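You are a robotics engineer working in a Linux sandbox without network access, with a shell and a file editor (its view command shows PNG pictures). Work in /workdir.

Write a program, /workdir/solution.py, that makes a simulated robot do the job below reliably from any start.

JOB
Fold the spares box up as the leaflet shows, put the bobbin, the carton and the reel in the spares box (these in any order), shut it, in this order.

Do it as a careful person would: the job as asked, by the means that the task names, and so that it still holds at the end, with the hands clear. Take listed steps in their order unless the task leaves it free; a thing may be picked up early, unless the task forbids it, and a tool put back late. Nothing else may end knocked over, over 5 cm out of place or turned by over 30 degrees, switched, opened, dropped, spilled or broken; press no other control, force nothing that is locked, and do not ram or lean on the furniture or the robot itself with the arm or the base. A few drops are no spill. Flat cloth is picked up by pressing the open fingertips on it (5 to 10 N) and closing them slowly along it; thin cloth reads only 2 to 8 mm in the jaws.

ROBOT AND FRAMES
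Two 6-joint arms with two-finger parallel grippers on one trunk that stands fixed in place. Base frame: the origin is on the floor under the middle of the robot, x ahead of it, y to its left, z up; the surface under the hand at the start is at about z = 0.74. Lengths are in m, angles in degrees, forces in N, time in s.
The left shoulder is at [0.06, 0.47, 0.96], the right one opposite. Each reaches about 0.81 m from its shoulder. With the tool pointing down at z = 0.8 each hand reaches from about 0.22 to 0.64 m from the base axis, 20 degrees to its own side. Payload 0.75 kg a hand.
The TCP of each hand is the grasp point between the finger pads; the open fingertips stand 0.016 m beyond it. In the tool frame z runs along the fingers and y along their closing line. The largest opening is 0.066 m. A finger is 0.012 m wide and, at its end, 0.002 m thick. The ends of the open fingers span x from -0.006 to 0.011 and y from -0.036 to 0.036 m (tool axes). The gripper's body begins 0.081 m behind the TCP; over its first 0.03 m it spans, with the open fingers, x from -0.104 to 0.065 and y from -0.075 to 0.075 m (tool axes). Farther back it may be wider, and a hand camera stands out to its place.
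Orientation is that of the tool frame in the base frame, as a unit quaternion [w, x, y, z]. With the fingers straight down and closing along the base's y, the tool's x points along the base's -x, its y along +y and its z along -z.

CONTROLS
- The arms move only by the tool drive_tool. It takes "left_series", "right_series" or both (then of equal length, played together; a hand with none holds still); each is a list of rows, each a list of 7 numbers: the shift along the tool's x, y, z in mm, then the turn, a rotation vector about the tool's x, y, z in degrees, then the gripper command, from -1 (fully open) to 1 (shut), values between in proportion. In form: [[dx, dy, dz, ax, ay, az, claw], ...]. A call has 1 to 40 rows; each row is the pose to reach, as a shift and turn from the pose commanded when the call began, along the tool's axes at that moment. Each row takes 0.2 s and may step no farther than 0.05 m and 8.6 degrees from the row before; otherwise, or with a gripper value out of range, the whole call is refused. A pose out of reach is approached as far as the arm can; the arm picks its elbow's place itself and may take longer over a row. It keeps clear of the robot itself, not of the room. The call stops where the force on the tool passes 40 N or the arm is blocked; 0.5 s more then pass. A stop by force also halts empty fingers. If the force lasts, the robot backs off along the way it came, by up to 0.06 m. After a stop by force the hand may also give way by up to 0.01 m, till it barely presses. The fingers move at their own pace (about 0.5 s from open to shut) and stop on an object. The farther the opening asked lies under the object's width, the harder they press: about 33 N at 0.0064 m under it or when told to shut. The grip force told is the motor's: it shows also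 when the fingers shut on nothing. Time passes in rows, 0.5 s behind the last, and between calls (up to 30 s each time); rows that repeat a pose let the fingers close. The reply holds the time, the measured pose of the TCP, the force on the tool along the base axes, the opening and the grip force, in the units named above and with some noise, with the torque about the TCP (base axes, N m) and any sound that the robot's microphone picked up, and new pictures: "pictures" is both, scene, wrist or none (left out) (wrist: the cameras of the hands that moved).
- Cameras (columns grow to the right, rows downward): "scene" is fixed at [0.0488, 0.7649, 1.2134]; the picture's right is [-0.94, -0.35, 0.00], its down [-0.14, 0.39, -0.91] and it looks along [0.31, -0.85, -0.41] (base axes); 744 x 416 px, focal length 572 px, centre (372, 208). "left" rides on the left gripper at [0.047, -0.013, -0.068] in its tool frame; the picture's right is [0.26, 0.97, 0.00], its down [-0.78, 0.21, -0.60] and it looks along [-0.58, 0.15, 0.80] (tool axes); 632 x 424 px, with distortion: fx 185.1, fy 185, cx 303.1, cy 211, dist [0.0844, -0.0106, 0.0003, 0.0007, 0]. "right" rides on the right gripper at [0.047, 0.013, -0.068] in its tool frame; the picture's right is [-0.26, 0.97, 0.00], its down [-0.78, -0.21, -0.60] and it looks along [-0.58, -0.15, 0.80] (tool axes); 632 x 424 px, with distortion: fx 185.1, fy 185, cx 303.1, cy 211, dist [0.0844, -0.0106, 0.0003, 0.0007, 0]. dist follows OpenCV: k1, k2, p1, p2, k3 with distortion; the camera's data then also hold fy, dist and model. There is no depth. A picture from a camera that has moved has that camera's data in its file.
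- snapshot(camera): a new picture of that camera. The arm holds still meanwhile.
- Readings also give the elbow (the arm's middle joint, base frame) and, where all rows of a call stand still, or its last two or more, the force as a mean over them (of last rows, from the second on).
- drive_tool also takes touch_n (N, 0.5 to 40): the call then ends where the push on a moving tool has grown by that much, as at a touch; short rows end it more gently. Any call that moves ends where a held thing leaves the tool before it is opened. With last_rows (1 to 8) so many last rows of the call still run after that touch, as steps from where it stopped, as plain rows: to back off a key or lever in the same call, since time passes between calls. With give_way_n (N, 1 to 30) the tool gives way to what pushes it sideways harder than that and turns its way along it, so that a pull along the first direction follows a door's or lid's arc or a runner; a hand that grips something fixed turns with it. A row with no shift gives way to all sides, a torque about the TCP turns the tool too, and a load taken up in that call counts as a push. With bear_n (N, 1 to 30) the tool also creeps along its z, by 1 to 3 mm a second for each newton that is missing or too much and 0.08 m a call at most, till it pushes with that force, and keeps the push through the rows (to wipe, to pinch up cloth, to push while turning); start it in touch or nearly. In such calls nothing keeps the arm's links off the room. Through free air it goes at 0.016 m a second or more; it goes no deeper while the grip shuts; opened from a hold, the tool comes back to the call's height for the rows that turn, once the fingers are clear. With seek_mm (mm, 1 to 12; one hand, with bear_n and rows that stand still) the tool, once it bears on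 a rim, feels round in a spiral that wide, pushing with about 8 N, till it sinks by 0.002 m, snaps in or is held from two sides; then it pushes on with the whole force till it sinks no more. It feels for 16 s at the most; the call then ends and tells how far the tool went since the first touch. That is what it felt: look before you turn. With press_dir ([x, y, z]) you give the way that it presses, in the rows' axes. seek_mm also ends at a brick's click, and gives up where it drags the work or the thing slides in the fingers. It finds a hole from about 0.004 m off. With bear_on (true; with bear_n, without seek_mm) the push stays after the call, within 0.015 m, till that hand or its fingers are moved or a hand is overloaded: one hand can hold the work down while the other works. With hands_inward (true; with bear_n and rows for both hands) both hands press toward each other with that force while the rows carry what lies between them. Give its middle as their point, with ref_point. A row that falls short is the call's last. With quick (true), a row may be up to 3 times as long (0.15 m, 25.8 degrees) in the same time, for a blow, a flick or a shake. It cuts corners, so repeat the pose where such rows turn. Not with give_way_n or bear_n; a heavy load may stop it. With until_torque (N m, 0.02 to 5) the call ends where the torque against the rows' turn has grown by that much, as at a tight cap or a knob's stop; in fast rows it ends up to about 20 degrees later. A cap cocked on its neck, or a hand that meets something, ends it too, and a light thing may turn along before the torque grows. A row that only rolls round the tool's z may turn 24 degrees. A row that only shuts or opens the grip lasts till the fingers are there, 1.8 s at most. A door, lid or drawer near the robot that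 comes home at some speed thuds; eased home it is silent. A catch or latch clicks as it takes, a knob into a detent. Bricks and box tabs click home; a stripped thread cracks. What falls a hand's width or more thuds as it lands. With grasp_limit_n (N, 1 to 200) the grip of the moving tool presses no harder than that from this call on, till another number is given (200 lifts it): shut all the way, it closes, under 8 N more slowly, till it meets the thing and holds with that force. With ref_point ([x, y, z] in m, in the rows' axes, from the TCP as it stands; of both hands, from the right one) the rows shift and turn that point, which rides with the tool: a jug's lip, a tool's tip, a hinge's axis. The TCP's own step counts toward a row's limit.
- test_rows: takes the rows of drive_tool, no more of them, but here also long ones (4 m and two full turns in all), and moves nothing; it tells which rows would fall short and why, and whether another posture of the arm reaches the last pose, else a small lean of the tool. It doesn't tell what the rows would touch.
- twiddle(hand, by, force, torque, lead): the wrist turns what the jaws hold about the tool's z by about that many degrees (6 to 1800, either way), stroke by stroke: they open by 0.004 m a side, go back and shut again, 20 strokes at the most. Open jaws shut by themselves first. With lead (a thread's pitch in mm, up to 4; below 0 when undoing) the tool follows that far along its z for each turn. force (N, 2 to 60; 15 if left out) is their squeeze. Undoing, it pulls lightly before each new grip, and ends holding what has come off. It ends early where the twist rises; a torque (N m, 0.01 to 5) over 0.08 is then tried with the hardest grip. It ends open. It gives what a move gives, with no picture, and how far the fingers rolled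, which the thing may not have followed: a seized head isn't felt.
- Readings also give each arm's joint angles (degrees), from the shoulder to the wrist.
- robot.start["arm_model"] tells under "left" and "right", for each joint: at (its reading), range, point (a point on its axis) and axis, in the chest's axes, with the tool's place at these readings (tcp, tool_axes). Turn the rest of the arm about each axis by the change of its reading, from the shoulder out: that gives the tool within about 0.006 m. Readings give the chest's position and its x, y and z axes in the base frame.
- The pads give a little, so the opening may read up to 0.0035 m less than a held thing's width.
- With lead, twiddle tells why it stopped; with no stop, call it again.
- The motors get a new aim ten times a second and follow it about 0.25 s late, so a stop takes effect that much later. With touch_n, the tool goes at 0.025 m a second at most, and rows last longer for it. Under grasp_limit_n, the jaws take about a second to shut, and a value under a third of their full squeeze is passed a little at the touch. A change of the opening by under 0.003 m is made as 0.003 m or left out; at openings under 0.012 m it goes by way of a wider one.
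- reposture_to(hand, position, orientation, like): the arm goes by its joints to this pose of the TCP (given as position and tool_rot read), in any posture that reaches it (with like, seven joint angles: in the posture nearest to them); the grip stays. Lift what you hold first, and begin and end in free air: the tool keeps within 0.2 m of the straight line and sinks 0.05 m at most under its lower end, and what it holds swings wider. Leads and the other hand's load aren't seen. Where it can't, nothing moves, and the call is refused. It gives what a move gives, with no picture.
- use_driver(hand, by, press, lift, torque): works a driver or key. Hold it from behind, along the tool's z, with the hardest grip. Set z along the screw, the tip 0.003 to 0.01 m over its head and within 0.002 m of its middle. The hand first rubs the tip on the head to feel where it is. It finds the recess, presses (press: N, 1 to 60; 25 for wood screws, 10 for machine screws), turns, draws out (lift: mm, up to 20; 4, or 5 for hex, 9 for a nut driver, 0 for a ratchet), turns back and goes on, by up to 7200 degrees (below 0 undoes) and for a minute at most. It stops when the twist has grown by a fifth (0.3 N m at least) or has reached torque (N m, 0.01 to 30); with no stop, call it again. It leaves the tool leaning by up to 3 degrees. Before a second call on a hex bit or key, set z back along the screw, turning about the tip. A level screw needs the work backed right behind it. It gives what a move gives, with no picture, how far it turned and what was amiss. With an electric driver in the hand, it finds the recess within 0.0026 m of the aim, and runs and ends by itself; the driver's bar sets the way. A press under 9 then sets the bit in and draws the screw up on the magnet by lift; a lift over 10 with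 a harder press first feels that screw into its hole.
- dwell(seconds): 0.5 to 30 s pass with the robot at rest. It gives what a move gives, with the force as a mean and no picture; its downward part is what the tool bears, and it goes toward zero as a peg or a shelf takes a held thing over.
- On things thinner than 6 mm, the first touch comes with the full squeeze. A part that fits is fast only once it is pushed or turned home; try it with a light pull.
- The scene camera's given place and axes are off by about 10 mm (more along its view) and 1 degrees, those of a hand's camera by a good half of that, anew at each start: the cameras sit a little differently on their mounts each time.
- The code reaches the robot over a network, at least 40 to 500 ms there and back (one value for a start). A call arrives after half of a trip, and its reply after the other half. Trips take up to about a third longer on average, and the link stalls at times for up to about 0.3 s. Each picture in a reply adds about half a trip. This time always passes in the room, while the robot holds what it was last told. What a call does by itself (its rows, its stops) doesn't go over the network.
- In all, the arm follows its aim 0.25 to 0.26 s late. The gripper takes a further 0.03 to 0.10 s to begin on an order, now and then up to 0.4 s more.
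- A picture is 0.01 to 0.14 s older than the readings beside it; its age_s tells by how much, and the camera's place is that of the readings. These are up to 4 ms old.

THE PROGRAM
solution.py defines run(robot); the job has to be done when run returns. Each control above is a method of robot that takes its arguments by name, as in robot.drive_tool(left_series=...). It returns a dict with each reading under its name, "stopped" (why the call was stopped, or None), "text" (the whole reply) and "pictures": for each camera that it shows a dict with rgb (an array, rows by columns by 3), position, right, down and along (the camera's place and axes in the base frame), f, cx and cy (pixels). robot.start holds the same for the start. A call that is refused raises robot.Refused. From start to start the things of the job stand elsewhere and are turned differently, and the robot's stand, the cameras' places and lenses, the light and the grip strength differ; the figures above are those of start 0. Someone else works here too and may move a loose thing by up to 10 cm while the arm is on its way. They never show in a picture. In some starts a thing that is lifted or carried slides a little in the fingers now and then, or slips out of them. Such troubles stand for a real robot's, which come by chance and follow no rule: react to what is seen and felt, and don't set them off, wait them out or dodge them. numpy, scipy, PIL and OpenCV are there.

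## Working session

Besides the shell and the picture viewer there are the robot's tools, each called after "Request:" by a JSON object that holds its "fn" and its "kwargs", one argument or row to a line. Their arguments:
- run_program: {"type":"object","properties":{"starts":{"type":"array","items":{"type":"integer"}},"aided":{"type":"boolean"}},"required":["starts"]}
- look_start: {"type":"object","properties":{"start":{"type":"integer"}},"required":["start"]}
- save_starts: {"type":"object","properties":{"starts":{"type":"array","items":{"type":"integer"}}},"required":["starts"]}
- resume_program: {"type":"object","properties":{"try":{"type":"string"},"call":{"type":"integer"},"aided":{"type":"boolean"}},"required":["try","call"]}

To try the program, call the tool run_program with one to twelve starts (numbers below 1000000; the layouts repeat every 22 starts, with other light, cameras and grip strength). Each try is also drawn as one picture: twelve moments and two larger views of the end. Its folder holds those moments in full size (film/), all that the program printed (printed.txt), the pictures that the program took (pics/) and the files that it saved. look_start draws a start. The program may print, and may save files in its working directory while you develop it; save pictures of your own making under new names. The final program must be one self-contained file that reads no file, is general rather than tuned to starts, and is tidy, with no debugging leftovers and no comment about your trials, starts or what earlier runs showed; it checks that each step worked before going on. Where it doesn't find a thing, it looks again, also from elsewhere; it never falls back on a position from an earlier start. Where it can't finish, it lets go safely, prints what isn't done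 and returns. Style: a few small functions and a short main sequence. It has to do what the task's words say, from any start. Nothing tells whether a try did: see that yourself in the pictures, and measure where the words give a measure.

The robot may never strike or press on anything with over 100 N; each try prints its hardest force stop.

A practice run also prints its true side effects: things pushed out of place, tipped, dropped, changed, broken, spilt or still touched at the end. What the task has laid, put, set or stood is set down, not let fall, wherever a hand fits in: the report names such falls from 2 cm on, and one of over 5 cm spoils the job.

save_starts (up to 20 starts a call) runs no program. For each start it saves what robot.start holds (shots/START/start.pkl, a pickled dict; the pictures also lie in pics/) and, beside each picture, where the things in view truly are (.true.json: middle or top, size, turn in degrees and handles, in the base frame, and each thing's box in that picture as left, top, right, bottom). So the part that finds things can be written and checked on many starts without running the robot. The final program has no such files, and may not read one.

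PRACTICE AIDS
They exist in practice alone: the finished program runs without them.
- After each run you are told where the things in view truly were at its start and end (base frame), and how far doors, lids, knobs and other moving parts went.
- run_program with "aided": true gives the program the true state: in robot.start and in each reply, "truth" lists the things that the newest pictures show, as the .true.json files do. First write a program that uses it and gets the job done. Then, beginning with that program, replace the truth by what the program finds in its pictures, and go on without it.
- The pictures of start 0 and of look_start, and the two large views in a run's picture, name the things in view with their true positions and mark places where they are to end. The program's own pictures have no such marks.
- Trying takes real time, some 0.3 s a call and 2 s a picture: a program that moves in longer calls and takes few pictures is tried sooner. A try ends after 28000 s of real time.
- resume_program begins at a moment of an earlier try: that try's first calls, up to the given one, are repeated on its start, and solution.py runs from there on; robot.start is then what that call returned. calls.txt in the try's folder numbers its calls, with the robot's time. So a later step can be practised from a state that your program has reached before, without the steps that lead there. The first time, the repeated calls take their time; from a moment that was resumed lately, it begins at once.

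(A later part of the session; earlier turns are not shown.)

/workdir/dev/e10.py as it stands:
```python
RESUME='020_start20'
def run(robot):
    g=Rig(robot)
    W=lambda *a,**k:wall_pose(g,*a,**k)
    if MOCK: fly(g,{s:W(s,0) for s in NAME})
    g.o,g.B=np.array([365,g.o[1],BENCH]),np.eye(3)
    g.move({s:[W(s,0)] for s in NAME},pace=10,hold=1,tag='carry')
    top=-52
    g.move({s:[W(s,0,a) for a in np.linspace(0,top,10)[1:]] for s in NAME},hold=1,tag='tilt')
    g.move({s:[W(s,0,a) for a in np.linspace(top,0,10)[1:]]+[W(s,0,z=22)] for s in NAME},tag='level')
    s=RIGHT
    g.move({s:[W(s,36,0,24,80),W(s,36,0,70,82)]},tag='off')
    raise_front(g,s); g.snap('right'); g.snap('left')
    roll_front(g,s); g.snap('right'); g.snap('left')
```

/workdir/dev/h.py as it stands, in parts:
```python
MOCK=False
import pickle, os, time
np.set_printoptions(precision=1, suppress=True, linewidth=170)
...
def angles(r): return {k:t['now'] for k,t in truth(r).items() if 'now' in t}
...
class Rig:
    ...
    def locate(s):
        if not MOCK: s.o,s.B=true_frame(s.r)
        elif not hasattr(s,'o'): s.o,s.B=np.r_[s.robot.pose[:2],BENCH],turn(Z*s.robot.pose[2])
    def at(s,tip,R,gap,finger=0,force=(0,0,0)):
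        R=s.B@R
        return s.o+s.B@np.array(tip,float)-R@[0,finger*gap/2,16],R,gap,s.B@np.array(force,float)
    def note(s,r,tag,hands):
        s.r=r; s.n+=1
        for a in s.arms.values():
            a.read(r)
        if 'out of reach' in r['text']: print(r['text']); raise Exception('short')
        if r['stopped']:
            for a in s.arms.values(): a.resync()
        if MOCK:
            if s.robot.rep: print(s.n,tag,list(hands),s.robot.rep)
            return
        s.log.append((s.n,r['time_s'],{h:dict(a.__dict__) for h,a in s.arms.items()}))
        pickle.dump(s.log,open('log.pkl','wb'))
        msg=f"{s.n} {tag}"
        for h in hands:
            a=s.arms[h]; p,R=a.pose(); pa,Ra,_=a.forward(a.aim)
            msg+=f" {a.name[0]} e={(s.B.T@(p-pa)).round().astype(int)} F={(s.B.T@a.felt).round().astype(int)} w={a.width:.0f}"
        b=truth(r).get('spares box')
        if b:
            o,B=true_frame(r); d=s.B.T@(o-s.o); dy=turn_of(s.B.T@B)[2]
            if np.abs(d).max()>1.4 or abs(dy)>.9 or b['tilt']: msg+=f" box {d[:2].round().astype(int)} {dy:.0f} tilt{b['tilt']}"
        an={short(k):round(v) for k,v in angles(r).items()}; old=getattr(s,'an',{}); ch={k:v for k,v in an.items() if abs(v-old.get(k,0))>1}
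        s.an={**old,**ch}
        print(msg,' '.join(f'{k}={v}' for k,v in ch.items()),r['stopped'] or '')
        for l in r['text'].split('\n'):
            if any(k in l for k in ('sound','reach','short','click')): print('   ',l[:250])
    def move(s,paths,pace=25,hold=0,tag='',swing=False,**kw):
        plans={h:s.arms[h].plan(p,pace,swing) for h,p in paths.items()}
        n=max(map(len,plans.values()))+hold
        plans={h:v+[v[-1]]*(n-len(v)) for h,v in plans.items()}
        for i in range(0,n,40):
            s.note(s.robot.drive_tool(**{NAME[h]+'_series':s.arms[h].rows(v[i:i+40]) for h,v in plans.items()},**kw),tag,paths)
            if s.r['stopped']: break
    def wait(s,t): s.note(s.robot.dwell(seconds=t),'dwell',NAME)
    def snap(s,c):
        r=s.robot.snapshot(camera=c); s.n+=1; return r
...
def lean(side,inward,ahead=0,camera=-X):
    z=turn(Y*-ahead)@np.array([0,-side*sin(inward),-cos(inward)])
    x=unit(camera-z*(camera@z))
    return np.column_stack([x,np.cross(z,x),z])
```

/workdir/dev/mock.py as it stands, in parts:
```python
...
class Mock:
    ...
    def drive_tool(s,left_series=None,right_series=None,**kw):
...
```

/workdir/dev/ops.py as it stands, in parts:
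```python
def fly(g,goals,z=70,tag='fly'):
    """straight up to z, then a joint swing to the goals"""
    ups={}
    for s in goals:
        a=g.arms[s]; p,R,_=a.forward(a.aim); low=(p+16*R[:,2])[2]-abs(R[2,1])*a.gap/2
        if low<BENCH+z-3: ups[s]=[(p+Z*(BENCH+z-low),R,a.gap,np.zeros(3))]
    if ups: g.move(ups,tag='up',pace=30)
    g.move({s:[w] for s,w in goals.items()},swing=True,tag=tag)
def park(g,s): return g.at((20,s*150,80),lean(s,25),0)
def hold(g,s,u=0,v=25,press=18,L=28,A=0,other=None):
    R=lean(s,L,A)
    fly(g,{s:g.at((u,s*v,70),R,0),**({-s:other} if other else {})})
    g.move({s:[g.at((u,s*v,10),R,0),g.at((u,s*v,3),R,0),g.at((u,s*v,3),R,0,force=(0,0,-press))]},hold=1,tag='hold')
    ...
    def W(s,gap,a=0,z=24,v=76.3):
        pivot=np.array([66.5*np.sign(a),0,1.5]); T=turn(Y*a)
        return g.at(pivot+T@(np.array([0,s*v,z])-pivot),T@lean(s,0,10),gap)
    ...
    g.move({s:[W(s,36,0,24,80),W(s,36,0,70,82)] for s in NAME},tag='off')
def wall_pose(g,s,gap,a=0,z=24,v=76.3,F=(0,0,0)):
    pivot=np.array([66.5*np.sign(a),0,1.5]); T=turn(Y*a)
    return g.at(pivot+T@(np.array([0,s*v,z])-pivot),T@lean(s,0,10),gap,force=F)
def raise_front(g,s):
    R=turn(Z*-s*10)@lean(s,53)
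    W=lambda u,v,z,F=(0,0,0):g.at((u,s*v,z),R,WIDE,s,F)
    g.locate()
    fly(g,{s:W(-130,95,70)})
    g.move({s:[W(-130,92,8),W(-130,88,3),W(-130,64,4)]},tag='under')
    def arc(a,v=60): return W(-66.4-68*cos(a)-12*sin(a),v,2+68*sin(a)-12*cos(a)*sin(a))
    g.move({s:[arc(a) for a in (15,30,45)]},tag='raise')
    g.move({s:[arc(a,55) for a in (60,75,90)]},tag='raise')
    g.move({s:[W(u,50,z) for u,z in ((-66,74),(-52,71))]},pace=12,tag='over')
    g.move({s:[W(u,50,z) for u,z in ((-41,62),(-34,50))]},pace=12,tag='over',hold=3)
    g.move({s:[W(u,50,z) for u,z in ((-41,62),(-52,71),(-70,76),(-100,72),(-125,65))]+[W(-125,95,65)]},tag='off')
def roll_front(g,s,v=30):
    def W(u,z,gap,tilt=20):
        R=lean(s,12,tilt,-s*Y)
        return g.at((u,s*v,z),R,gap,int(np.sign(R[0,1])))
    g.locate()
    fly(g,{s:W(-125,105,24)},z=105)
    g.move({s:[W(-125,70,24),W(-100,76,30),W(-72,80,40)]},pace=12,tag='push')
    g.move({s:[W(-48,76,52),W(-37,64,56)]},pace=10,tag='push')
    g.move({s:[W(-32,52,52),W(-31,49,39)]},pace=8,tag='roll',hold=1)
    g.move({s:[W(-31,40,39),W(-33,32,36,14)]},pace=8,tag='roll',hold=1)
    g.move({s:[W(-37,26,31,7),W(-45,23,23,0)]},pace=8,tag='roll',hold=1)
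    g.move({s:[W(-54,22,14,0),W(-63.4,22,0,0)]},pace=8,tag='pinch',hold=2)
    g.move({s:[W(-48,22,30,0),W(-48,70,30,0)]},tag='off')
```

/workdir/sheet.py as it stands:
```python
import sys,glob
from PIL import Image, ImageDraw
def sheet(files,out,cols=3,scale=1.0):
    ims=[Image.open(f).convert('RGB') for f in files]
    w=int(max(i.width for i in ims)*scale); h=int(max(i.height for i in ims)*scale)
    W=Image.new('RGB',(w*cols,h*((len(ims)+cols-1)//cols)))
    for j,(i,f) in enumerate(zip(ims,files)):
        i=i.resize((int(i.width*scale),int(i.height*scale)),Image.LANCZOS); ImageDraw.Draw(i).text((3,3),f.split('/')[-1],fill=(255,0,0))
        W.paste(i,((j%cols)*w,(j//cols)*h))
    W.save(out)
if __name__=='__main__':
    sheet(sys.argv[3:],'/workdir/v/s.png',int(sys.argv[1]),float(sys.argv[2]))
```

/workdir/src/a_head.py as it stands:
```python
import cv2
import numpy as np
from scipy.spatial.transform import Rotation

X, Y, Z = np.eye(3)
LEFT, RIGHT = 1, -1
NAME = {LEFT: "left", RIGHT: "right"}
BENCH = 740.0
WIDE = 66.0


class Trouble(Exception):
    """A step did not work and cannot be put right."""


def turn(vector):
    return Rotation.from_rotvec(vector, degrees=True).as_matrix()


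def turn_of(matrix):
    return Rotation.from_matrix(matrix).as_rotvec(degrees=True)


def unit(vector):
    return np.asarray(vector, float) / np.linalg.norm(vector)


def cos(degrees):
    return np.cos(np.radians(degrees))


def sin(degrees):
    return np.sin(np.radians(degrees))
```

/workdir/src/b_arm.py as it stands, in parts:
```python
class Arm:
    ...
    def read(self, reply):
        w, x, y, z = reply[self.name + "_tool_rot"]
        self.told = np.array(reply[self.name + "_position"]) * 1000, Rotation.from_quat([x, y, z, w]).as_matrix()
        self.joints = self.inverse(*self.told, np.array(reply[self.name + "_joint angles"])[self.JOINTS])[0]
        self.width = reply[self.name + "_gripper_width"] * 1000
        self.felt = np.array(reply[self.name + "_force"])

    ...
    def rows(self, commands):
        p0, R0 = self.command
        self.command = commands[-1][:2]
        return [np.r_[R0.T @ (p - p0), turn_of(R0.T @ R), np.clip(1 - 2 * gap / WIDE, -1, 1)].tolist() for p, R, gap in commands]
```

View /workdir/v/s.png

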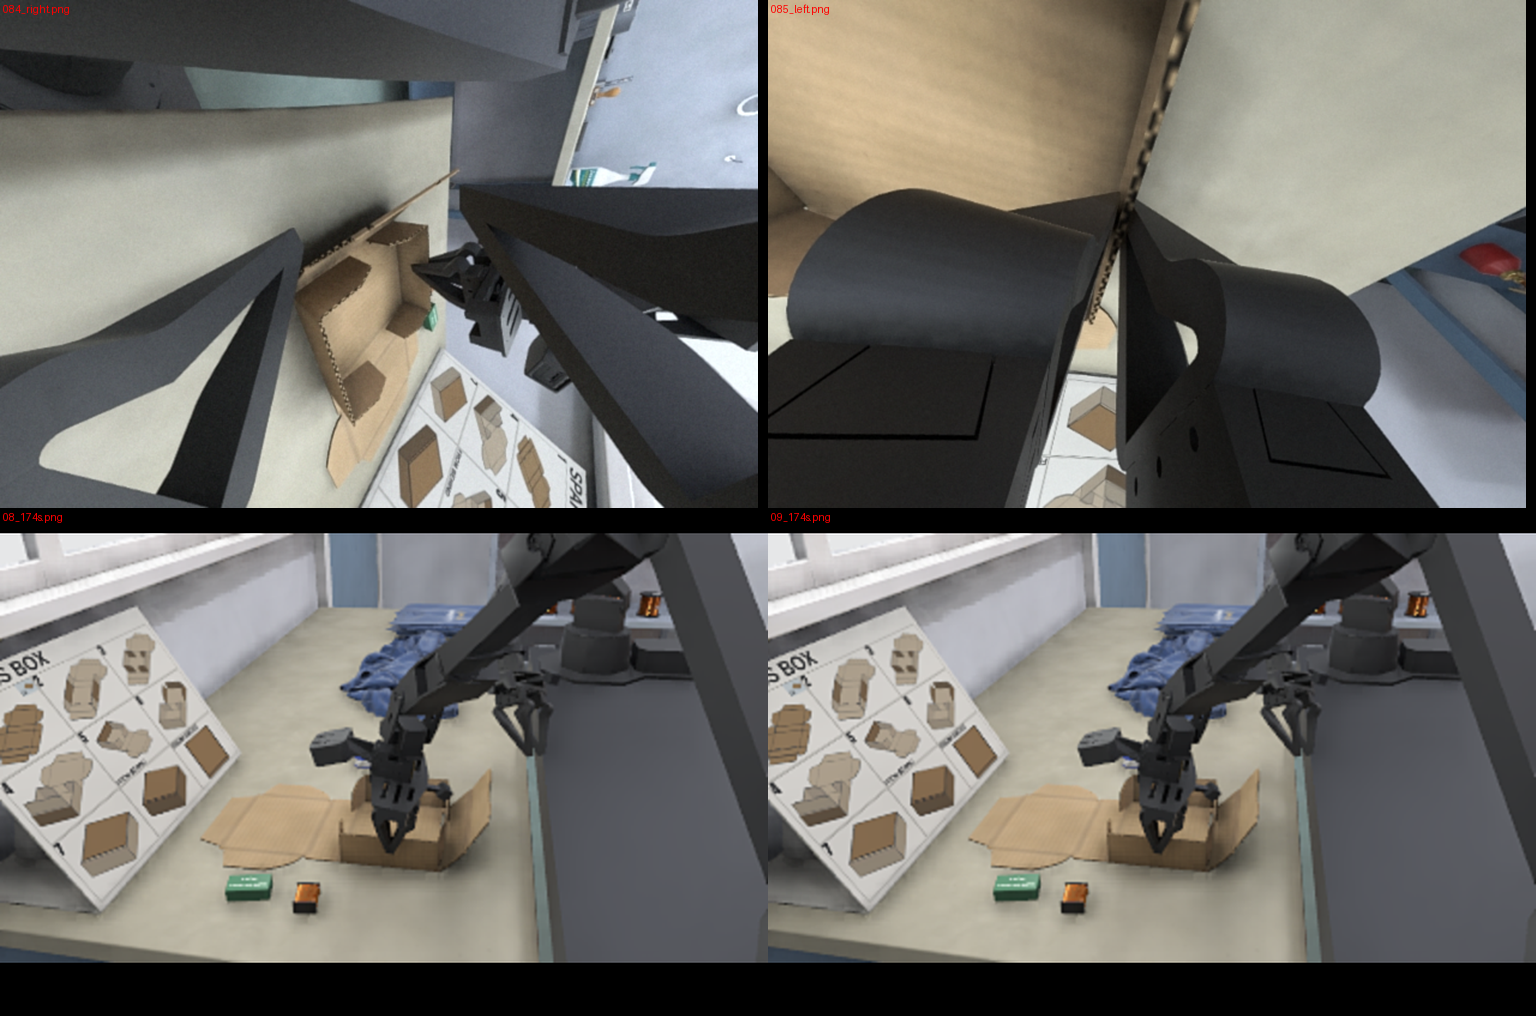

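```bash
cd /workdir && python3 - <<'E'
s=open('dev/ops.py').read()
s=s.replace("def wall_pose(g,s,gap,a=0,z=24,v=76.3,F=(0,0,0)):","def wall_pose(g,s,gap,a=0,z=24,v=76.3,F=(0,0,0),u=0,A=10):").replace("np.array([0,s*v,z])-pivot),T@lean(s,0,10),gap,force=F)","np.array([u,s*v,z])-pivot),T@lean(s,0,A),gap,force=F)")
s=s.replace("R=lean(s,12,tilt,-s*Y)","R=lean(s,15,tilt,s*Y)").replace("def roll_front(g,s,v=30)","def roll_front(g,s,v=38)")
open('dev/ops.py','w').write(s)
s=open('dev/e10.py').read()
s=s.replace("    raise_front(g,s);","    g.move({-s:[W(-s,30),W(-s,30,u=35,A=0,z=25),W(-s,0,u=35,A=0,z=25),W(-s,0,u=35,A=0,z=25,F=(0,0,-5))]},hold=1,tag='regrip')\n    raise_front(g,s);")
open('dev/e10.py','w').write(s)
E
./mk src/a_head.py src/b_arm.py dev/h.py dev/ops.py dev/e10.py; python3 dev/mock.py "[(334,18,0)]"
```

```text
== (334, 18, 0)
8 under [-1]  trunk=8
9 raise [-1]  trunk=5
17 fly [-1]  trunk=-7
18 push [-1]  trunk=6
time 43
```

```bash
cd /workdir && python3 - <<'E'
s=open('dev/ops.py').read()
s=s.replace("fly(g,{s:W(-125,105,24)},z=105)","fly(g,{s:W(-125,120,24)},z=120)").replace("W(-125,70,24),W(-100,76,30)","W(-150,110,24),W(-152,66,20,12),W(-125,72,24),W(-100,76,30)")
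open('dev/ops.py','w').write(s)
E
./mk src/a_head.py src/b_arm.py dev/h.py dev/ops.py dev/e10.py; python3 dev/mock.py "[(334,18,0)]"
```

```text
== (334, 18, 0)
8 under [-1]  trunk=8
9 raise [-1]  trunk=5
17 fly [-1]  trunk=-0
18 push [-1]  trunk=-1
time 44
```

```bash
cd /workdir && python3 - <<'E'
s=open('dev/ops.py').read()
s=s.replace("fly(g,{s:W(-125,120,24)},z=120)","fly(g,{s:W(-120,120,0,12)},z=120)").replace("W(-150,110,24),W(-152,66,20,12),W(-125,72,24),W(-100,76,30)","W(-142,105,0,12),W(-142,62,0,12),W(-122,72,0),W(-100,78,20)")
s=s.replace("+[W(-125,95,65)]},tag='off')","+[W(-135,100,60),W(-100,130,80)]},tag='off')")
open('dev/ops.py','w').write(s)
E
./mk src/a_head.py src/b_arm.py dev/h.py dev/ops.py dev/e10.py; python3 dev/mock.py "[(334,18,0)]"
```

```text
== (334, 18, 0)
8 under [-1]  trunk=8
9 raise [-1]  trunk=5
time 44
```

Request:
{"fn": "resume_program", "kwargs": {
  "try": "020_start20",
  "call": 49,
  "aided": true
}}

```text
start 20: the program ran to its end; ended at 192 s after 25 calls; force stops 0; side effects: spares inner is still touched; spares left side is still touched; picture: runs/023_start20/film.png
truly, at the start (base frame, m): spares box middle [0.359, 0.026, 0.741], turned -101.0 degrees; bobbin middle [0.453, 0.191, 0.749], turned -82.0 degrees; spares box inside top [0.361, 0.025, 0.743], turned -101.0 degrees; carton middle [0.53, 0.168, 0.748], turned 8.0 degrees; reel middle [0.463, -0.172, 0.749], turned -161.0 degrees; spares box left side middle [0.378, 0.123, 0.741], turned to -0.0 degrees (shut 90.0, open 0.0); spares box left front ear middle [0.288, 0.14, 0.741], turned to -0.0 degrees (shut 90.0, open 0.0); spares box left back ear middle [0.465, 0.106, 0.741], turned to 0.0 degrees (shut 90.0, open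 0.0); spares box right side middle [0.341, -0.072, 0.741], turned to -0.0 degrees (shut 90.0, open 0.0); spares box front wall middle [0.272, 0.042, 0.741], turned to -0.0 degrees (shut 90.0, open 0.0); spares box right back ear middle [0.428, -0.088, 0.741], turned to 0.0 degrees (shut 90.0, open 0.0); spares box back wall middle [0.447, 0.009, 0.741], turned to -0.0 degrees (shut 90.0, open 0.0); spares box right front ear middle [0.251, -0.055, 0.741], turned to -0.0 degrees (shut 90.0, open 0.0); spares box wall top middle [0.246, 0.047, 0.741], turned to -0.0 degrees (shut 90.0, open 0.0); spares box left lid wing middle [0.549, 0.08, 0.741], turned to 0.0 degrees (shut 90.0, open 0.0); spares box inner wall middle [0.221, 0.052, 0.741], turned to 0.0 degrees (shut 90.0, open 0.0)
truly, at the end (base frame, m): spares box middle [0.373, 0.031, 0.742], turned -89.0 degrees; bobbin middle [0.453, 0.191, 0.749], turned -82.0 degrees; spares box inside top [0.375, 0.031, 0.743], turned -89.0 degrees; carton middle [0.53, 0.177, 0.748], turned 15.0 degrees; spares box left side middle [0.372, 0.108, 0.764], turned to 89.9 degrees (shut 90.0, open 0.0); spares box left back ear middle [0.44, 0.084, 0.764], turned to 78.9 degrees (shut 90.0, open 0.0); spares box inner wall middle [0.307, 0.031, 0.797], turned to 31.6 degrees (shut 90.0, open 0.0); spares box right front ear middle [0.307, -0.022, 0.768], turned to 83.7 degrees (shut 90.0, open 0.0); spares box wall top middle [0.286, 0.03, 0.784], turned to 60.2 degrees (shut 90.0, open 0.0); spares box front wall middle [0.295, 0.03, 0.761], turned to 60.4 degrees (shut 90.0, open 0.0); spares box right side middle [0.374, -0.049, 0.764], turned to 80.6 degrees (shut 90.0, open 0.0); spares box back wall middle [0.462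, 0.032, 0.742], turned to -0.3 degrees (shut 90.0, open 0.0); spares box left front ear middle [0.308, 0.079, 0.764], turned to 87.8 degrees (shut 90.0, open 0.0); spares box right back ear middle [0.44, -0.023, 0.768], turned to 81.8 degrees (shut 90.0, open 0.0); spares box left lid wing middle [0.548, 0.122, 0.742], turned to 0.7 degrees (shut 90.0, open 0.0); spares box lid middle [0.546, 0.033, 0.742], turned to 0.1 degrees (shut 90.0, open 0.0)
truly, parts that move: spares box left side turns from 90 (shut) to 0 (open) degrees: -0 at the start, -0 to 92 on the way, 89.9 at the end; spares box left front ear turns from 90 (shut) to 0 (open) degrees: -0 at the start, -0 to 93.2 on the way, 87.8 at the end; spares box left back ear turns from 90 (shut) to 0 (open) degrees: 0 at the start, 0 to 78.9 on the way, 78.9 at the end; spares box right side turns from 90 (shut) to 0 (open) degrees: -0 at the start, -0 to 90.6 on the way, 80.6 at the end; spares box front wall turns from 90 (shut) to 0 (open) degrees: -0 at the start, -0 to 90.8 on the way, 60.4 at the end; spares box right back ear turns from 90 (shut) to 0 (open) degrees: 0 at the start, 0 to 82 on the way, 81.8 at the end; spares box back wall turns from 90 (shut) to 0 (open) degrees: -0 at the start, -0.9 to 1.5 on the way, -0.3 at the end; spares box right front ear turns from 90 (shut) to 0 (open) degrees: -0 at the start, -0 to 98.3 on the way, 83.7 at the end
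50 carry l e=[ 1 -2  1] F=[-5  5  1] w=2 r e=[2 0 1] F=[-4 -5  1] w=2 LS=90 RS=90 RFE=84 LFE=83 RBE=82 LBE=79 
51 tilt l e=[ 1 -2  1] F=[ 1 -4  3] w=2 r e=[0 1 1] F=[1 3 3] w=2 box [-24  -2] -1 tilt51 RFE=87 LFE=87 FW=50 WT=2 
52 level l e=[ 1 -1  4] F=[-7  8  6] w=2 r e=[1 1 4] F=[ -6 -10   5] w=2 box [-1  0] -0 tilt1 RFE=83 LFE=83 FW=20 
53 off r e=[ 0  1 -2] F=[ 0 -1 -4] w=36 box [ 0 -1] 0 tilt1 RS=81 
54 regrip l e=[ 0 -1  0] F=[-6  6  6] w=2  
55 fly r e=[ 1 -2  2] F=[ 4  4 -5] w=66  
56 under r e=[0 0 0] F=[-1 -4  3] w=66  
57 raise r e=[ 0  0 -4] F=[-1 -1 -6] w=66 box [1 0] -0 tilt3 LS=92 FW=41 LFE=88 
58 raise r e=[-3  0 -3] F=[-5 -5 -1] w=66 box [4 2] 0 tilt5 RFE=88 FW=81 BW=2 RS=79 
59 over r e=[-6 -2 -3] F=[-12 -12   2] w=66 box [13  7] 2 tilt5 IW=2 RFE=91 WT=7 FW=91 LFE=90 
60 over r e=[-3 -1  2] F=[-11 -15   8] w=66 box [22 14] 5 tilt0 RFE=97 IW=6 WT=44 BW=0 
61 off r e=[ 0 -1  4] F=[-1  1 -3] w=66 box [8 6] 1 tilt0 LFE=88 RFE=84 IW=2 FW=48 WT=19 
64 up r e=[ 1 -2  3] F=[-1  1 -3] w=66  
65 fly r e=[1 1 1] F=[-2 -6  0] w=0  
66 push r e=[1 3 1] F=[-4 -6  2] w=40 WT=24 RFE=87 FW=79 
67 push r e=[-1  2  3] F=[-7 -5  5] w=55 LS=90 RFE=98 WT=49 IW=14 FW=91 LFE=93 
68 roll r e=[-1  3  4] F=[-6 -6  5] w=39 WT=75 IW=11 RS=86 LFE=90 
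69 roll r e=[0 4 7] F=[-5 -5  5] w=36 RFE=94 WT=98 RS=91 LFE=92 
70 roll r e=[0 0 0] F=[-1 -1  1] w=24 RFE=92 IW=43 stopped in row 3 (right hand): the held thing left the tool; the commanded pose is now the measured one
71 pinch r e=[5 4 8] F=[8 5 8] w=16 box [2 0] 0 tilt0 RFE=90 IW=62 FW=89 LFE=90 
72 off r e=[-1  1  0] F=[-1  0 -3] w=30 box [-1 -2] -1 tilt0 IW=32 RFE=84 WT=60 FW=61 RS=81 LFE=88
```

```bash
cd /workdir; python3 sheet.py 2 1.2 $(ls runs/023_start20/pics/*.png | tail -2) runs/023_start20/film/09* runs/023_start20/film/10*
```

```text
(no output)
```

View /workdir/v/s.png

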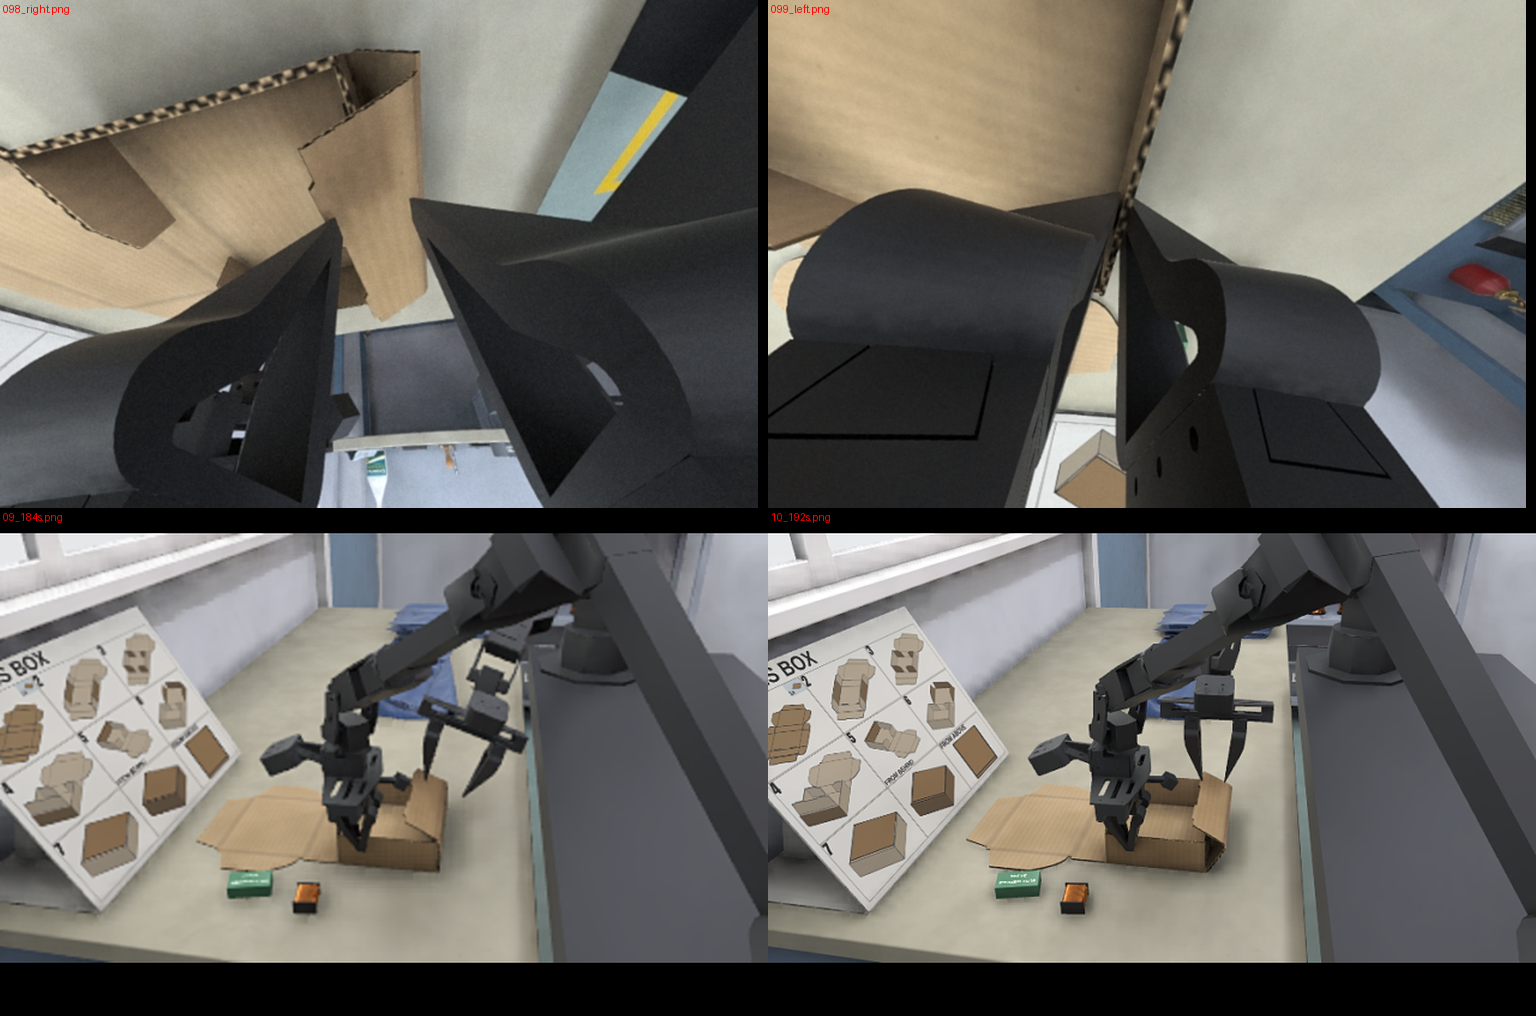

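```bash
cd /workdir && python3 - <<'E'
s=open('dev/h.py').read()
old=s[s.index("        for i in range(0,n,40):"):s.index("    def wait")]
s=s.replace(old,'''        i=0
        while i<n:
            keep={h:(s.arms[h].aim,s.arms[h].force) for h in NAME}
            s.note(s.robot.drive_tool(**{NAME[h]+'_series':s.arms[h].rows(v[i:i+40]) for h,v in plans.items()},**kw),tag,paths)
            why=s.r['stopped']
            if why and 'held thing' in why:
                for h in plans: s.arms[h].aim,s.arms[h].force=keep[h]
                i+=int(re.search(r'row (\\d+)',why).group(1))
            elif why: break
            else: i+=40
''').replace("import pickle,","import re, pickle,")
open('dev/h.py','w').write(s)
s=open('dev/ops.py').read()
a=s.index("    g.move({s:[arc(a,55) for a in (60,75,90)]}")
s=s[:a]+'''    g.move({s:[arc(a,55) for a in (60,75,86)]},tag='raise',hold=5)
    g.move({s:[arc(a,55) for a in (70,55,40)]+[W(-135,100,55),W(-100,130,80)]},tag='off')
def roll_front(g,s,v=38):
    def W(u,z,gap,tilt=20,F=(0,0,0)):
        R=lean(s,15,tilt,s*Y)
        return g.at((u,s*v,z),R,gap,int(np.sign(R[0,1])),F)
    g.locate()
    fly(g,{s:W(-120,120,0,12)},z=120)
    g.move({s:[W(-150,100,0,12),W(-150,54,0,12),W(-122,70,0),W(-100,80,20),W(-72,84,40)]},pace=12,tag='push')
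    g.move({s:[W(-48,79,52),W(-36,66,56)]},pace=10,tag='push')
    g.move({s:[W(-29,52,56),W(-27,46,46,20,(0,0,-3))]},pace=8,tag='roll',hold=1)
    g.move({s:[W(-27,36,45,15,(0,0,-4)),W(-30,26,42,10,(0,0,-4))]},pace=8,tag='roll',hold=1)
    g.move({s:[W(-35,18,37,4,(0,0,-4)),W(-40,11,32,0,(0,0,-4))]},pace=8,tag='roll',hold=1)
    g.move({s:[W(-52,9,17,0),W(-63.4,9,0,0)]},pace=8,tag='pinch',hold=3)
    g.move({s:[W(-48,9,30,0),W(-48,70,30,0)]},tag='off')
'''
open('dev/ops.py','w').write(s)
E
./mk src/a_head.py src/b_arm.py dev/h.py dev/ops.py dev/e10.py; python3 dev/mock.py "[(334,18,0)]"
```

```text
== (334, 18, 0)
8 under [-1]  trunk=8
9 raise [-1]  trunk=5
16 push [-1]  trunk=8
20 roll [-1]  hh=17
21 pinch [-1]  hh=18
22 off [-1]  hh=19
time 41
```

Request:
{"fn": "resume_program", "kwargs": {
  "try": "020_start20",
  "call": 49,
  "aided": true
}}

```text
start 20: the program ran to its end; ended at 188 s after 23 calls; force stops 0; side effects: spares left side is still touched; picture: runs/024_start20/film.png
truly, at the start (base frame, m): spares box middle [0.359, 0.026, 0.741], turned -101.0 degrees; bobbin middle [0.453, 0.191, 0.749], turned -82.0 degrees; spares box inside top [0.361, 0.025, 0.743], turned -101.0 degrees; carton middle [0.53, 0.168, 0.748], turned 8.0 degrees; reel middle [0.463, -0.172, 0.749], turned -161.0 degrees; spares box left side middle [0.378, 0.123, 0.741], turned to -0.0 degrees (shut 90.0, open 0.0); spares box left front ear middle [0.288, 0.14, 0.741], turned to -0.0 degrees (shut 90.0, open 0.0); spares box left back ear middle [0.465, 0.106, 0.741], turned to 0.0 degrees (shut 90.0, open 0.0); spares box right side middle [0.341, -0.072, 0.741], turned to -0.0 degrees (shut 90.0, open 0.0); spares box front wall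 middle [0.272, 0.042, 0.741], turned to -0.0 degrees (shut 90.0, open 0.0); spares box right back ear middle [0.428, -0.088, 0.741], turned to 0.0 degrees (shut 90.0, open 0.0); spares box back wall middle [0.447, 0.009, 0.741], turned to -0.0 degrees (shut 90.0, open 0.0); spares box right front ear middle [0.251, -0.055, 0.741], turned to -0.0 degrees (shut 90.0, open 0.0); spares box wall top middle [0.246, 0.047, 0.741], turned to -0.0 degrees (shut 90.0, open 0.0); spares box left lid wing middle [0.549, 0.08, 0.741], turned to 0.0 degrees (shut 90.0, open 0.0); spares box inner wall middle [0.221, 0.052, 0.741], turned to 0.0 degrees (shut 90.0, open 0.0)
truly, at the end (base frame, m): spares box middle [0.369, 0.031, 0.741], turned -90.0 degrees; bobbin middle [0.453, 0.191, 0.749], turned -82.0 degrees; spares box inside top [0.371, 0.031, 0.743], turned -90.0 degrees; carton middle [0.53, 0.168, 0.748], turned 8.0 degrees; spares box left side middle [0.37, 0.107, 0.764], turned to 90.5 degrees (shut 90.0, open 0.0); spares box left back ear middle [0.438, 0.082, 0.764], turned to 78.9 degrees (shut 90.0, open 0.0); spares box wall top middle [0.306, 0.031, 0.787], turned to 76.7 degrees (shut 90.0, open 0.0); spares box right front ear middle [0.306, -0.017, 0.765], turned to 89.6 degrees (shut 90.0, open 0.0); spares box inner wall middle [0.31, 0.031, 0.766], turned to 102.1 degrees (shut 90.0, open 0.0); spares box front wall middle [0.303, 0.031, 0.764], turned to 89.5 degrees (shut 90.0, open 0.0); spares box right side middle [0.369, -0.046, 0.764], turned to 88.5 degrees (shut 90.0, open 0.0); spares box back wall middle [0.459, 0.03, 0.742], turned to 0.1 degrees (shut 90.0, open 0.0); spares box right back ear middle [0.436, -0.022, 0.765], turned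 to 81.8 degrees (shut 90.0, open 0.0); spares box left lid wing middle [0.546, 0.118, 0.742], turned to 0.6 degrees (shut 90.0, open 0.0); spares box lid middle [0.543, 0.03, 0.742], turned to -0.1 degrees (shut 90.0, open 0.0); spares box right lid wing middle [0.545, -0.059, 0.742], turned to 0.4 degrees (shut 90.0, open 0.0)
truly, parts that move: spares box left side turns from 90 (shut) to 0 (open) degrees: -0 at the start, -0 to 92 on the way, 90.5 at the end; spares box left front ear turns from 90 (shut) to 0 (open) degrees: -0 at the start, -0 to 91.2 on the way, 89.6 at the end; spares box left back ear turns from 90 (shut) to 0 (open) degrees: 0 at the start, 0 to 78.9 on the way, 78.9 at the end; spares box right side turns from 90 (shut) to 0 (open) degrees: -0 at the start, -0 to 90.6 on the way, 88.5 at the end; spares box front wall turns from 90 (shut) to 0 (open) degrees: -0 at the start, -0 to 90.7 on the way, 89.5 at the end; spares box right back ear turns from 90 (shut) to 0 (open) degrees: 0 at the start, 0 to 82 on the way, 81.8 at the end; spares box back wall turns from 90 (shut) to 0 (open) degrees: -0 at the start, -0.9 to 1.6 on the way, 0.1 at the end; spares box right front ear turns from 90 (shut) to 0 (open) degrees: -0 at the start, -0 to 97.1 on the way, 89.6 at the end
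50 carry l e=[ 1 -1  1] F=[-5  5  1] w=2 r e=[2 1 1] F=[-4 -6  1] w=2 LS=90 RS=90 RFE=84 LFE=83 RBE=82 LBE=79 
51 tilt l e=[ 1 -2  2] F=[ 1 -3  3] w=2 r e=[0 1 1] F=[1 4 3] w=2 box [-24  -1] -0 tilt51 RFE=87 LFE=87 FW=50 WT=2 
52 level l e=[ 0 -1  4] F=[-8  8  6] w=2 r e=[2 1 4] F=[-5 -9  4] w=2 box [-1  0] -0 tilt1 RFE=83 LFE=83 FW=20 
53 off r e=[ 0  1 -2] F=[ 0 -1 -4] w=36 box [ 0 -2] 0 tilt1 RS=81 
54 regrip l e=[0 0 0] F=[-2  3  6] w=2  
55 fly r e=[ 0 -2  2] F=[ 4  4 -2] w=66  
56 under r e=[0 0 0] F=[-1 -4  3] w=66  
57 raise r e=[-1  0 -4] F=[-1 -2 -5] w=66 box [0 0] -0 tilt3 LS=92 FW=41 LFE=88 
58 raise r e=[-1  0 -2] F=[-5 -4 -2] w=66 box [3 1] -0 tilt5 RFE=87 FW=80 BW=2 
59 off r e=[1 3 3] F=[-1 -1 -4] w=66 box [2 2] -1 tilt0 LS=90 BW=0 LFE=86 RFE=84 FW=39 
62 up r e=[2 0 5] F=[ 0  0 -3] w=66  
63 fly r e=[-1  1  1] F=[-2 -6  0] w=0  
64 push r e=[0 2 2] F=[-4 -6  2] w=40 box [3 1] 1 tilt0 IW=5 WT=6 RFE=88 FW=82 LFE=89 RS=79 
65 push r e=[1 3 4] F=[-4 -5  5] w=56 box [4 1] 2 tilt0 WT=42 RFE=97 IW=13 FW=91 LFE=91 
66 roll r e=[0 2 2] F=[-4 -4  5] w=46 box [4 1] 2 tilt0 WT=84 RS=88 
67 roll r e=[4 0 2] F=[-3 -5  4] w=42 box [4 1] 2 tilt0 RFE=93 WT=98 IW=27 RS=91 
68 roll r e=[4 0 0] F=[-1 -6  4] w=32 box [3 1] 1 tilt0 IW=56 
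69 pinch r e=[3 1 1] F=[5 4 3] w=8 box [2 1] 0 tilt0 RFE=90 IW=107 WT=73 RS=88 
70 off r e=[ 2  1 -1] F=[ 0  0 -3] w=30 box [2 1] 0 tilt0 WT=76 IW=102
```

```bash
cd /workdir && python3 - <<'E'
s=open('dev/h.py').read()
s=s.replace("if any(k in l for k in ('sound','reach','short','click')): print('   ',l[:250])","if l.strip() and not l.startswith(('time_s','left_','right_','chest','stopped')): print('   ',l[:200])")
open('dev/h.py','w').write(s)
E
cat >> dev/ops.py <<'E'
def panel(g,s,hinge,n,R):
    hinge=np.array(hinge,float); n=np.array(n,float); f=int(np.sign(R[:,1]@n))
    return lambda d,z,Fn=0,Fz=0,gap=WIDE:g.at(hinge+n*d+Z*z,R,gap,f,n*Fn+Z*Fz)
def flick(g,s,W,r,name,f=11,press=6):
    for _ in range(4):
        g.move({s:[W(r+8,9),W(r+8,0),W(r+8,0,0,-press)]},tag='down')
        g.move({s:[W(r,0,-4,-press),W(r,0,-f,-press/2)]},tag='in')
        g.move({s:[W(r*cos(a),r*sin(a)*.85,-f*k,2*k) for a,k in ((15,1),(30,.9),(45,.7),(60,.4))]+[W(r*.25,r*.7,-3)]},tag='flick')
        if MOCK or angles(g.r).get(name,0)>50: return
        g.move({s:[W(r+10,r+5)]},tag='back',pictures='wrist'); g.locate()
    raise Exception('no flick')
def flatten(g,s,W,r,wait=20):
    q=r*.72
    g.move({s:[W(q*cos(a)+2*sin(a),1.5+q*sin(a)-2*cos(a),-3*sin(a),3*cos(a),gap) for a,gap in ((90,46),(110,40),(130,32),(150,28),(165,26))]},tag='over')
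    g.move({s:[W(-q,6,0,-8,26),W(-q,6,0,-14,26)]},tag='flat',hold=1)
    g.wait(wait)
    g.move({s:[W(-q,6,0,0,26)]+[W(q*cos(a)+2*sin(a),1.5+q*sin(a)-2*cos(a),0,0,gap) for a,gap in ((150,28),(130,32),(110,40),(85,46))]+[W(6,70,0,0,46)]},tag='release')
def flap(g,s):
    W=panel(g,s,(235,s*22,0),X,lean(s,35,-9,s*Y))
    hold(g,-s,160,-22,L=30,A=20,other=W(45,70)); g.locate()
    flick(g,s,W,36.7,'lid flap'); flatten(g,s,W,36.7)
def wing(g,s,u=185):
    W=panel(g,s,(u,s*72,0),s*Y,lean(s,16,10))
    hold(g,-s,u,25,L=30,A=10,other=W(45,70)); g.locate()
    flick(g,s,W,37,NAME[s]+' lid wing'); flatten(g,s,W,37)
E
cat > dev/e11.py <<'E'
RESUME='024_start20'
def run(robot):
    g=Rig(robot); s=RIGHT
    W=lambda *a,**k:wall_pose(g,*a,u=35,A=0,**k)
    if MOCK: fly(g,{-s:W(-s,0),s:park(g,s)})
    R=lean(s,20)
    fly(g,{s:g.at((-62,s*20,75),R,0)})
    g.move({s:[g.at((-62,s*20,52),R,0),g.at((-62,s*20,48),R,0,force=(0,0,-14))]},hold=2,tag='seat')
    fly(g,{s:park(g,s)})
    g.o,g.B=np.array([268,10,BENCH]),np.eye(3)
    g.move({-s:[W(-s,0,z=25)]},pace=12,hold=1,tag='carry')
    g.move({-s:[W(-s,30),W(-s,30,z=70)]},tag='off'); g.locate()
    flap(g,s)
    for s in (RIGHT,LEFT): wing(g,s)
    fly(g,{s:park(g,s) for s in NAME}); g.snap('right'); g.snap('left'); g.snap('scene')
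E
./mk src/a_head.py src/b_arm.py dev/h.py dev/ops.py dev/e11.py; python3 dev/mock.py "[(368,30,0)]"
```

```text
== (368, 30, 0)
8 fly [1, -1]  reach=588
IK! right [ 35.  68.  39.  37.  63. -67.]
IK! right [ 35.  69.  39.  38.  63. -67.]
IK! right [ 35.  69.  39.  38.  63. -67.]
10 down [-1]  IK-1:2 IK-1:3 IK-1:4 reach=589
11 in [-1]  reach=582
12 flick [-1]  hh=8 reach=581
13 over [-1]  hh=13
14 flat [-1]  hh=12
16 release [-1]  hh=12
23 over [-1]  hh=10
24 flat [-1]  hh=8
26 release [-1]  hh=8
33 over [1]  hh=10
34 flat [1]  hh=8
36 release [1]  hh=8
time 124
```

```bash
cd /workdir && sed -i 's/hold(g,-s,160,-22,L=30,A=20/hold(g,-s,155,-18,L=34,A=22/; s/hold(g,-s,u,25,L=30,A=10/hold(g,-s,u,42,L=32,A=10/' dev/ops.py && sed -i 's/\[268,10,BENCH\]/[266,-8,BENCH]/' dev/e11.py && ./mk src/a_head.py src/b_arm.py dev/h.py dev/ops.py dev/e11.py; python3 dev/mock.py "[(368,30,0)]"; tail -3 runs/024_start20/calls.txt
```

```text
== (368, 30, 0)
9 hold [1]  q5=9
12 flick [-1]  hh=17
14 flat [-1]  hh=19
16 release [-1]  hh=19
17 up [1]  q5=11
time 124
70 187.9 s drive_tool
71 188.1 s snapshot
72 188.3 s snapshot
```

Request:
{"fn": "resume_program", "kwargs": {
  "try": "024_start20",
  "call": 70,
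  "aided": true
}}

```text
start 20: the program ran to its end; ended at 326 s after 48 calls; force stops 0; side effects: none; picture: runs/025_start20/film.png
truly, at the start (base frame, m): spares box middle [0.359, 0.026, 0.741], turned -101.0 degrees; bobbin middle [0.453, 0.191, 0.749], turned -82.0 degrees; spares box inside top [0.361, 0.025, 0.743], turned -101.0 degrees; carton middle [0.53, 0.168, 0.748], turned 8.0 degrees; reel middle [0.463, -0.172, 0.749], turned -161.0 degrees; spares box left side middle [0.378, 0.123, 0.741], turned to -0.0 degrees (shut 90.0, open 0.0); spares box left front ear middle [0.288, 0.14, 0.741], turned to -0.0 degrees (shut 90.0, open 0.0); spares box left back ear middle [0.465, 0.106, 0.741], turned to 0.0 degrees (shut 90.0, open 0.0); spares box right side middle [0.341, -0.072, 0.741], turned to -0.0 degrees (shut 90.0, open 0.0); spares box front wall middle [0.272, 0.042, 0.741], turned to -0.0 degrees (shut 90.0, open 0.0); spares box right back ear middle [0.428, -0.088, 0.741], turned to 0.0 degrees (shut 90.0, open 0.0); spares box back wall middle [0.447, 0.009, 0.741], turned to -0.0 degrees (shut 90.0, open 0.0); spares box right front ear middle [0.251, -0.055, 0.741], turned to -0.0 degrees (shut 90.0, open 0.0); spares box wall top middle [0.246, 0.047, 0.741], turned to -0.0 degrees (shut 90.0, open 0.0); spares box left lid wing middle [0.549, 0.08, 0.741], turned to 0.0 degrees (shut 90.0, open 0.0); spares box inner wall middle [0.221, 0.052, 0.741], turned to 0.0 degrees (shut 90.0, open 0.0)
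truly, at the end (base frame, m): spares box middle [0.272, -0.02, 0.742], turned -95.0 degrees; bobbin middle [0.453, 0.191, 0.749], turned -82.0 degrees; spares box inside top [0.274, -0.02, 0.743], turned -95.0 degrees; carton middle [0.53, 0.168, 0.748], turned 8.0 degrees; reel middle [0.463, -0.172, 0.749], turned -161.0 degrees; spares box left side middle [0.278, 0.057, 0.764], turned to 90.2 degrees (shut 90.0, open 0.0); spares box right side middle [0.266, -0.096, 0.764], turned to 89.0 degrees (shut 90.0, open 0.0); spares box right back ear middle [0.335, -0.077, 0.764], turned to 81.6 degrees (shut 90.0, open 0.0); spares box left back ear middle [0.344, 0.026, 0.764], turned to 78.7 degrees (shut 90.0, open 0.0); spares box wall top middle [0.209, -0.014, 0.787], turned to 88.0 degrees (shut 90.0, open 0.0); spares box front wall middle [0.205, -0.014, 0.764], turned to 89.3 degrees (shut 90.0, open 0.0); spares box right lid wing middle [0.442, -0.102, 0.758], turned to 103.7 degrees (shut 90.0, open 0.0); spares box back wall middle [0.361, -0.027, 0.742], turned to -0.0 degrees (shut 90.0, open 0.0); spares box left lid wing middle [0.453, 0.038, 0.758], turned to 88.9 degrees (shut 90.0, open 0.0); spares box lid middle [0.445, -0.034, 0.741], turned to 0.0 degrees (shut 90.0, open 0.0); spares box lid flap middle [0.502, -0.038, 0.759], turned to 103.5 degrees (shut 90.0, open 0.0)
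truly, parts that move: spares box left side turns from 90 (shut) to 0 (open) degrees: -0 at the start, -0 to 92 on the way, 90.2 at the end; spares box left front ear turns from 90 (shut) to 0 (open) degrees: -0 at the start, -0 to 91.2 on the way, 89.6 at the end; spares box left back ear turns from 90 (shut) to 0 (open) degrees: 0 at the start, 0 to 78.9 on the way, 78.7 at the end; spares box right side turns from 90 (shut) to 0 (open) degrees: -0 at the start, -0 to 90.6 on the way, 89 at the end; spares box front wall turns from 90 (shut) to 0 (open) degrees: -0 at the start, -0 to 90.7 on the way, 89.3 at the end; spares box right back ear turns from 90 (shut) to 0 (open) degrees: 0 at the start, 0 to 82 on the way, 81.6 at the end; spares box back wall turns from 90 (shut) to 0 (open) degrees: -0 at the start, -0.9 to 1.6 on the way, -0 at the end; spares box right front ear turns from 90 (shut) to 0 (open) degrees: -0 at the start, -0 to 97.1 on the way, 89.6 at the end
1] F=[-3 -3 10] w=66  
    right joints allow a turn about the tool's z of: [140.0, -200.0]
98 in r e=[-5  7  1] F=[-5 -9  4] w=66  
    right joints allow a turn about the tool's z of: [140.0, -210.0]
99 flick r e=[ 1 -1  0] F=[ -7 -10   2] w=66 RLW=70 
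    right joints allow a turn about the tool's z of: [130.0, -210.0]
100 over r e=[0 3 0] F=[-6 -6  5] w=28 RLW=164 
    right joints allow a turn about the tool's z of: [130.0, -210.0]
101 flat r e=[0 2 1] F=[-8 -8 19] w=27 RLW=172 
    right joints allow a turn about the tool's z of: [130.0, -210.0]
102 dwell l e=[8 3 1] F=[-1  6 21] w=0 r e=[1 2 1] F=[-6 -6 19] w=28  
103 release r e=[ 1  0 -1] F=[-1  0 -4] w=46 RLW=104 
    right joints allow a turn about the tool's z of: [130.0, -210.0]
104 up l e=[ 1  3 -4] F=[ 2 -2 -3] w=0 box [-3  1] 0 tilt0  
    left joints allow a turn about the tool's z of: [190.0, -150.0]
105 fly r e=[-1  1 -4] F=[ 6  5 -1] w=0 l e=[-1  1 -2] F=[ 0  2 -3] w=66 box [-3  1] 0 tilt0  
    left joints allow a turn about the tool's z of: [220.0, -130.0]
    right joints allow a turn about the tool's z of: [160.0, -190.0]
106 hold r e=[-2  1 -1] F=[ 1  4 16] w=0 box [  0 -11] -4 tilt0 RLW=157 
    right joints allow a turn about the tool's z of: [170.0, -180.0]
107 down l e=[ 0 -1  3] F=[-5  5 14] w=66  
    left joints allow a turn about the tool's z of: [210.0, -140.0]
108 in l e=[ 0 -2  3] F=[-6 15  8] w=66  
    left joints allow a turn about the tool's z of: [210.0, -130.0]
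109 flick l e=[ 8 10  5] F=[-11  22  12] w=66 box [4 2] -2 tilt0 LLW=51 
    left joints allow a turn about the tool's z of: [210.0, -130.0]
110 over l e=[5 0 9] F=[-11  18  14] w=25 box [4 2] -2 tilt0 LLW=145 
    left joints allow a turn about the tool's z of: [220.0, -130.0]
111 flat l e=[ 7  0 13] F=[-9 16 26] w=25 box [5 2] -2 tilt0 LLW=147 
    left joints allow a turn about the tool's z of: [220.0, -130.0]
112 dwell l e=[ 8 -1 13] F=[-7 12 24] w=25 r e=[ 3 -4 -1] F=[-1 -4 20] w=0 box [5 2] -2 tilt0 LLW=149 
113 release l e=[ 0  0 -4] F=[ 0  1 -4] w=46 box [5 2] -2 tilt0 LLW=89 
    left joints allow a turn about the tool's z of: [210.0, -130.0]
114 up r e=[-2 -3 -5] F=[-1  0 -3] w=0 box [0 0] -3 tilt0 RLW=104 
    right joints allow a turn about the tool's z of: [160.0, -190.0]
115 fly l e=[-1  0  1] F=[ 4 -4 -3] w=0 r e=[1 2 6] F=[ 4  4 -2] w=0 box [0 0] -3 tilt0  
    left joints allow a turn about the tool's z of: [190.0, -160.0]
    right joints allow a turn about the tool's z of: [160.0, -180.0]
```

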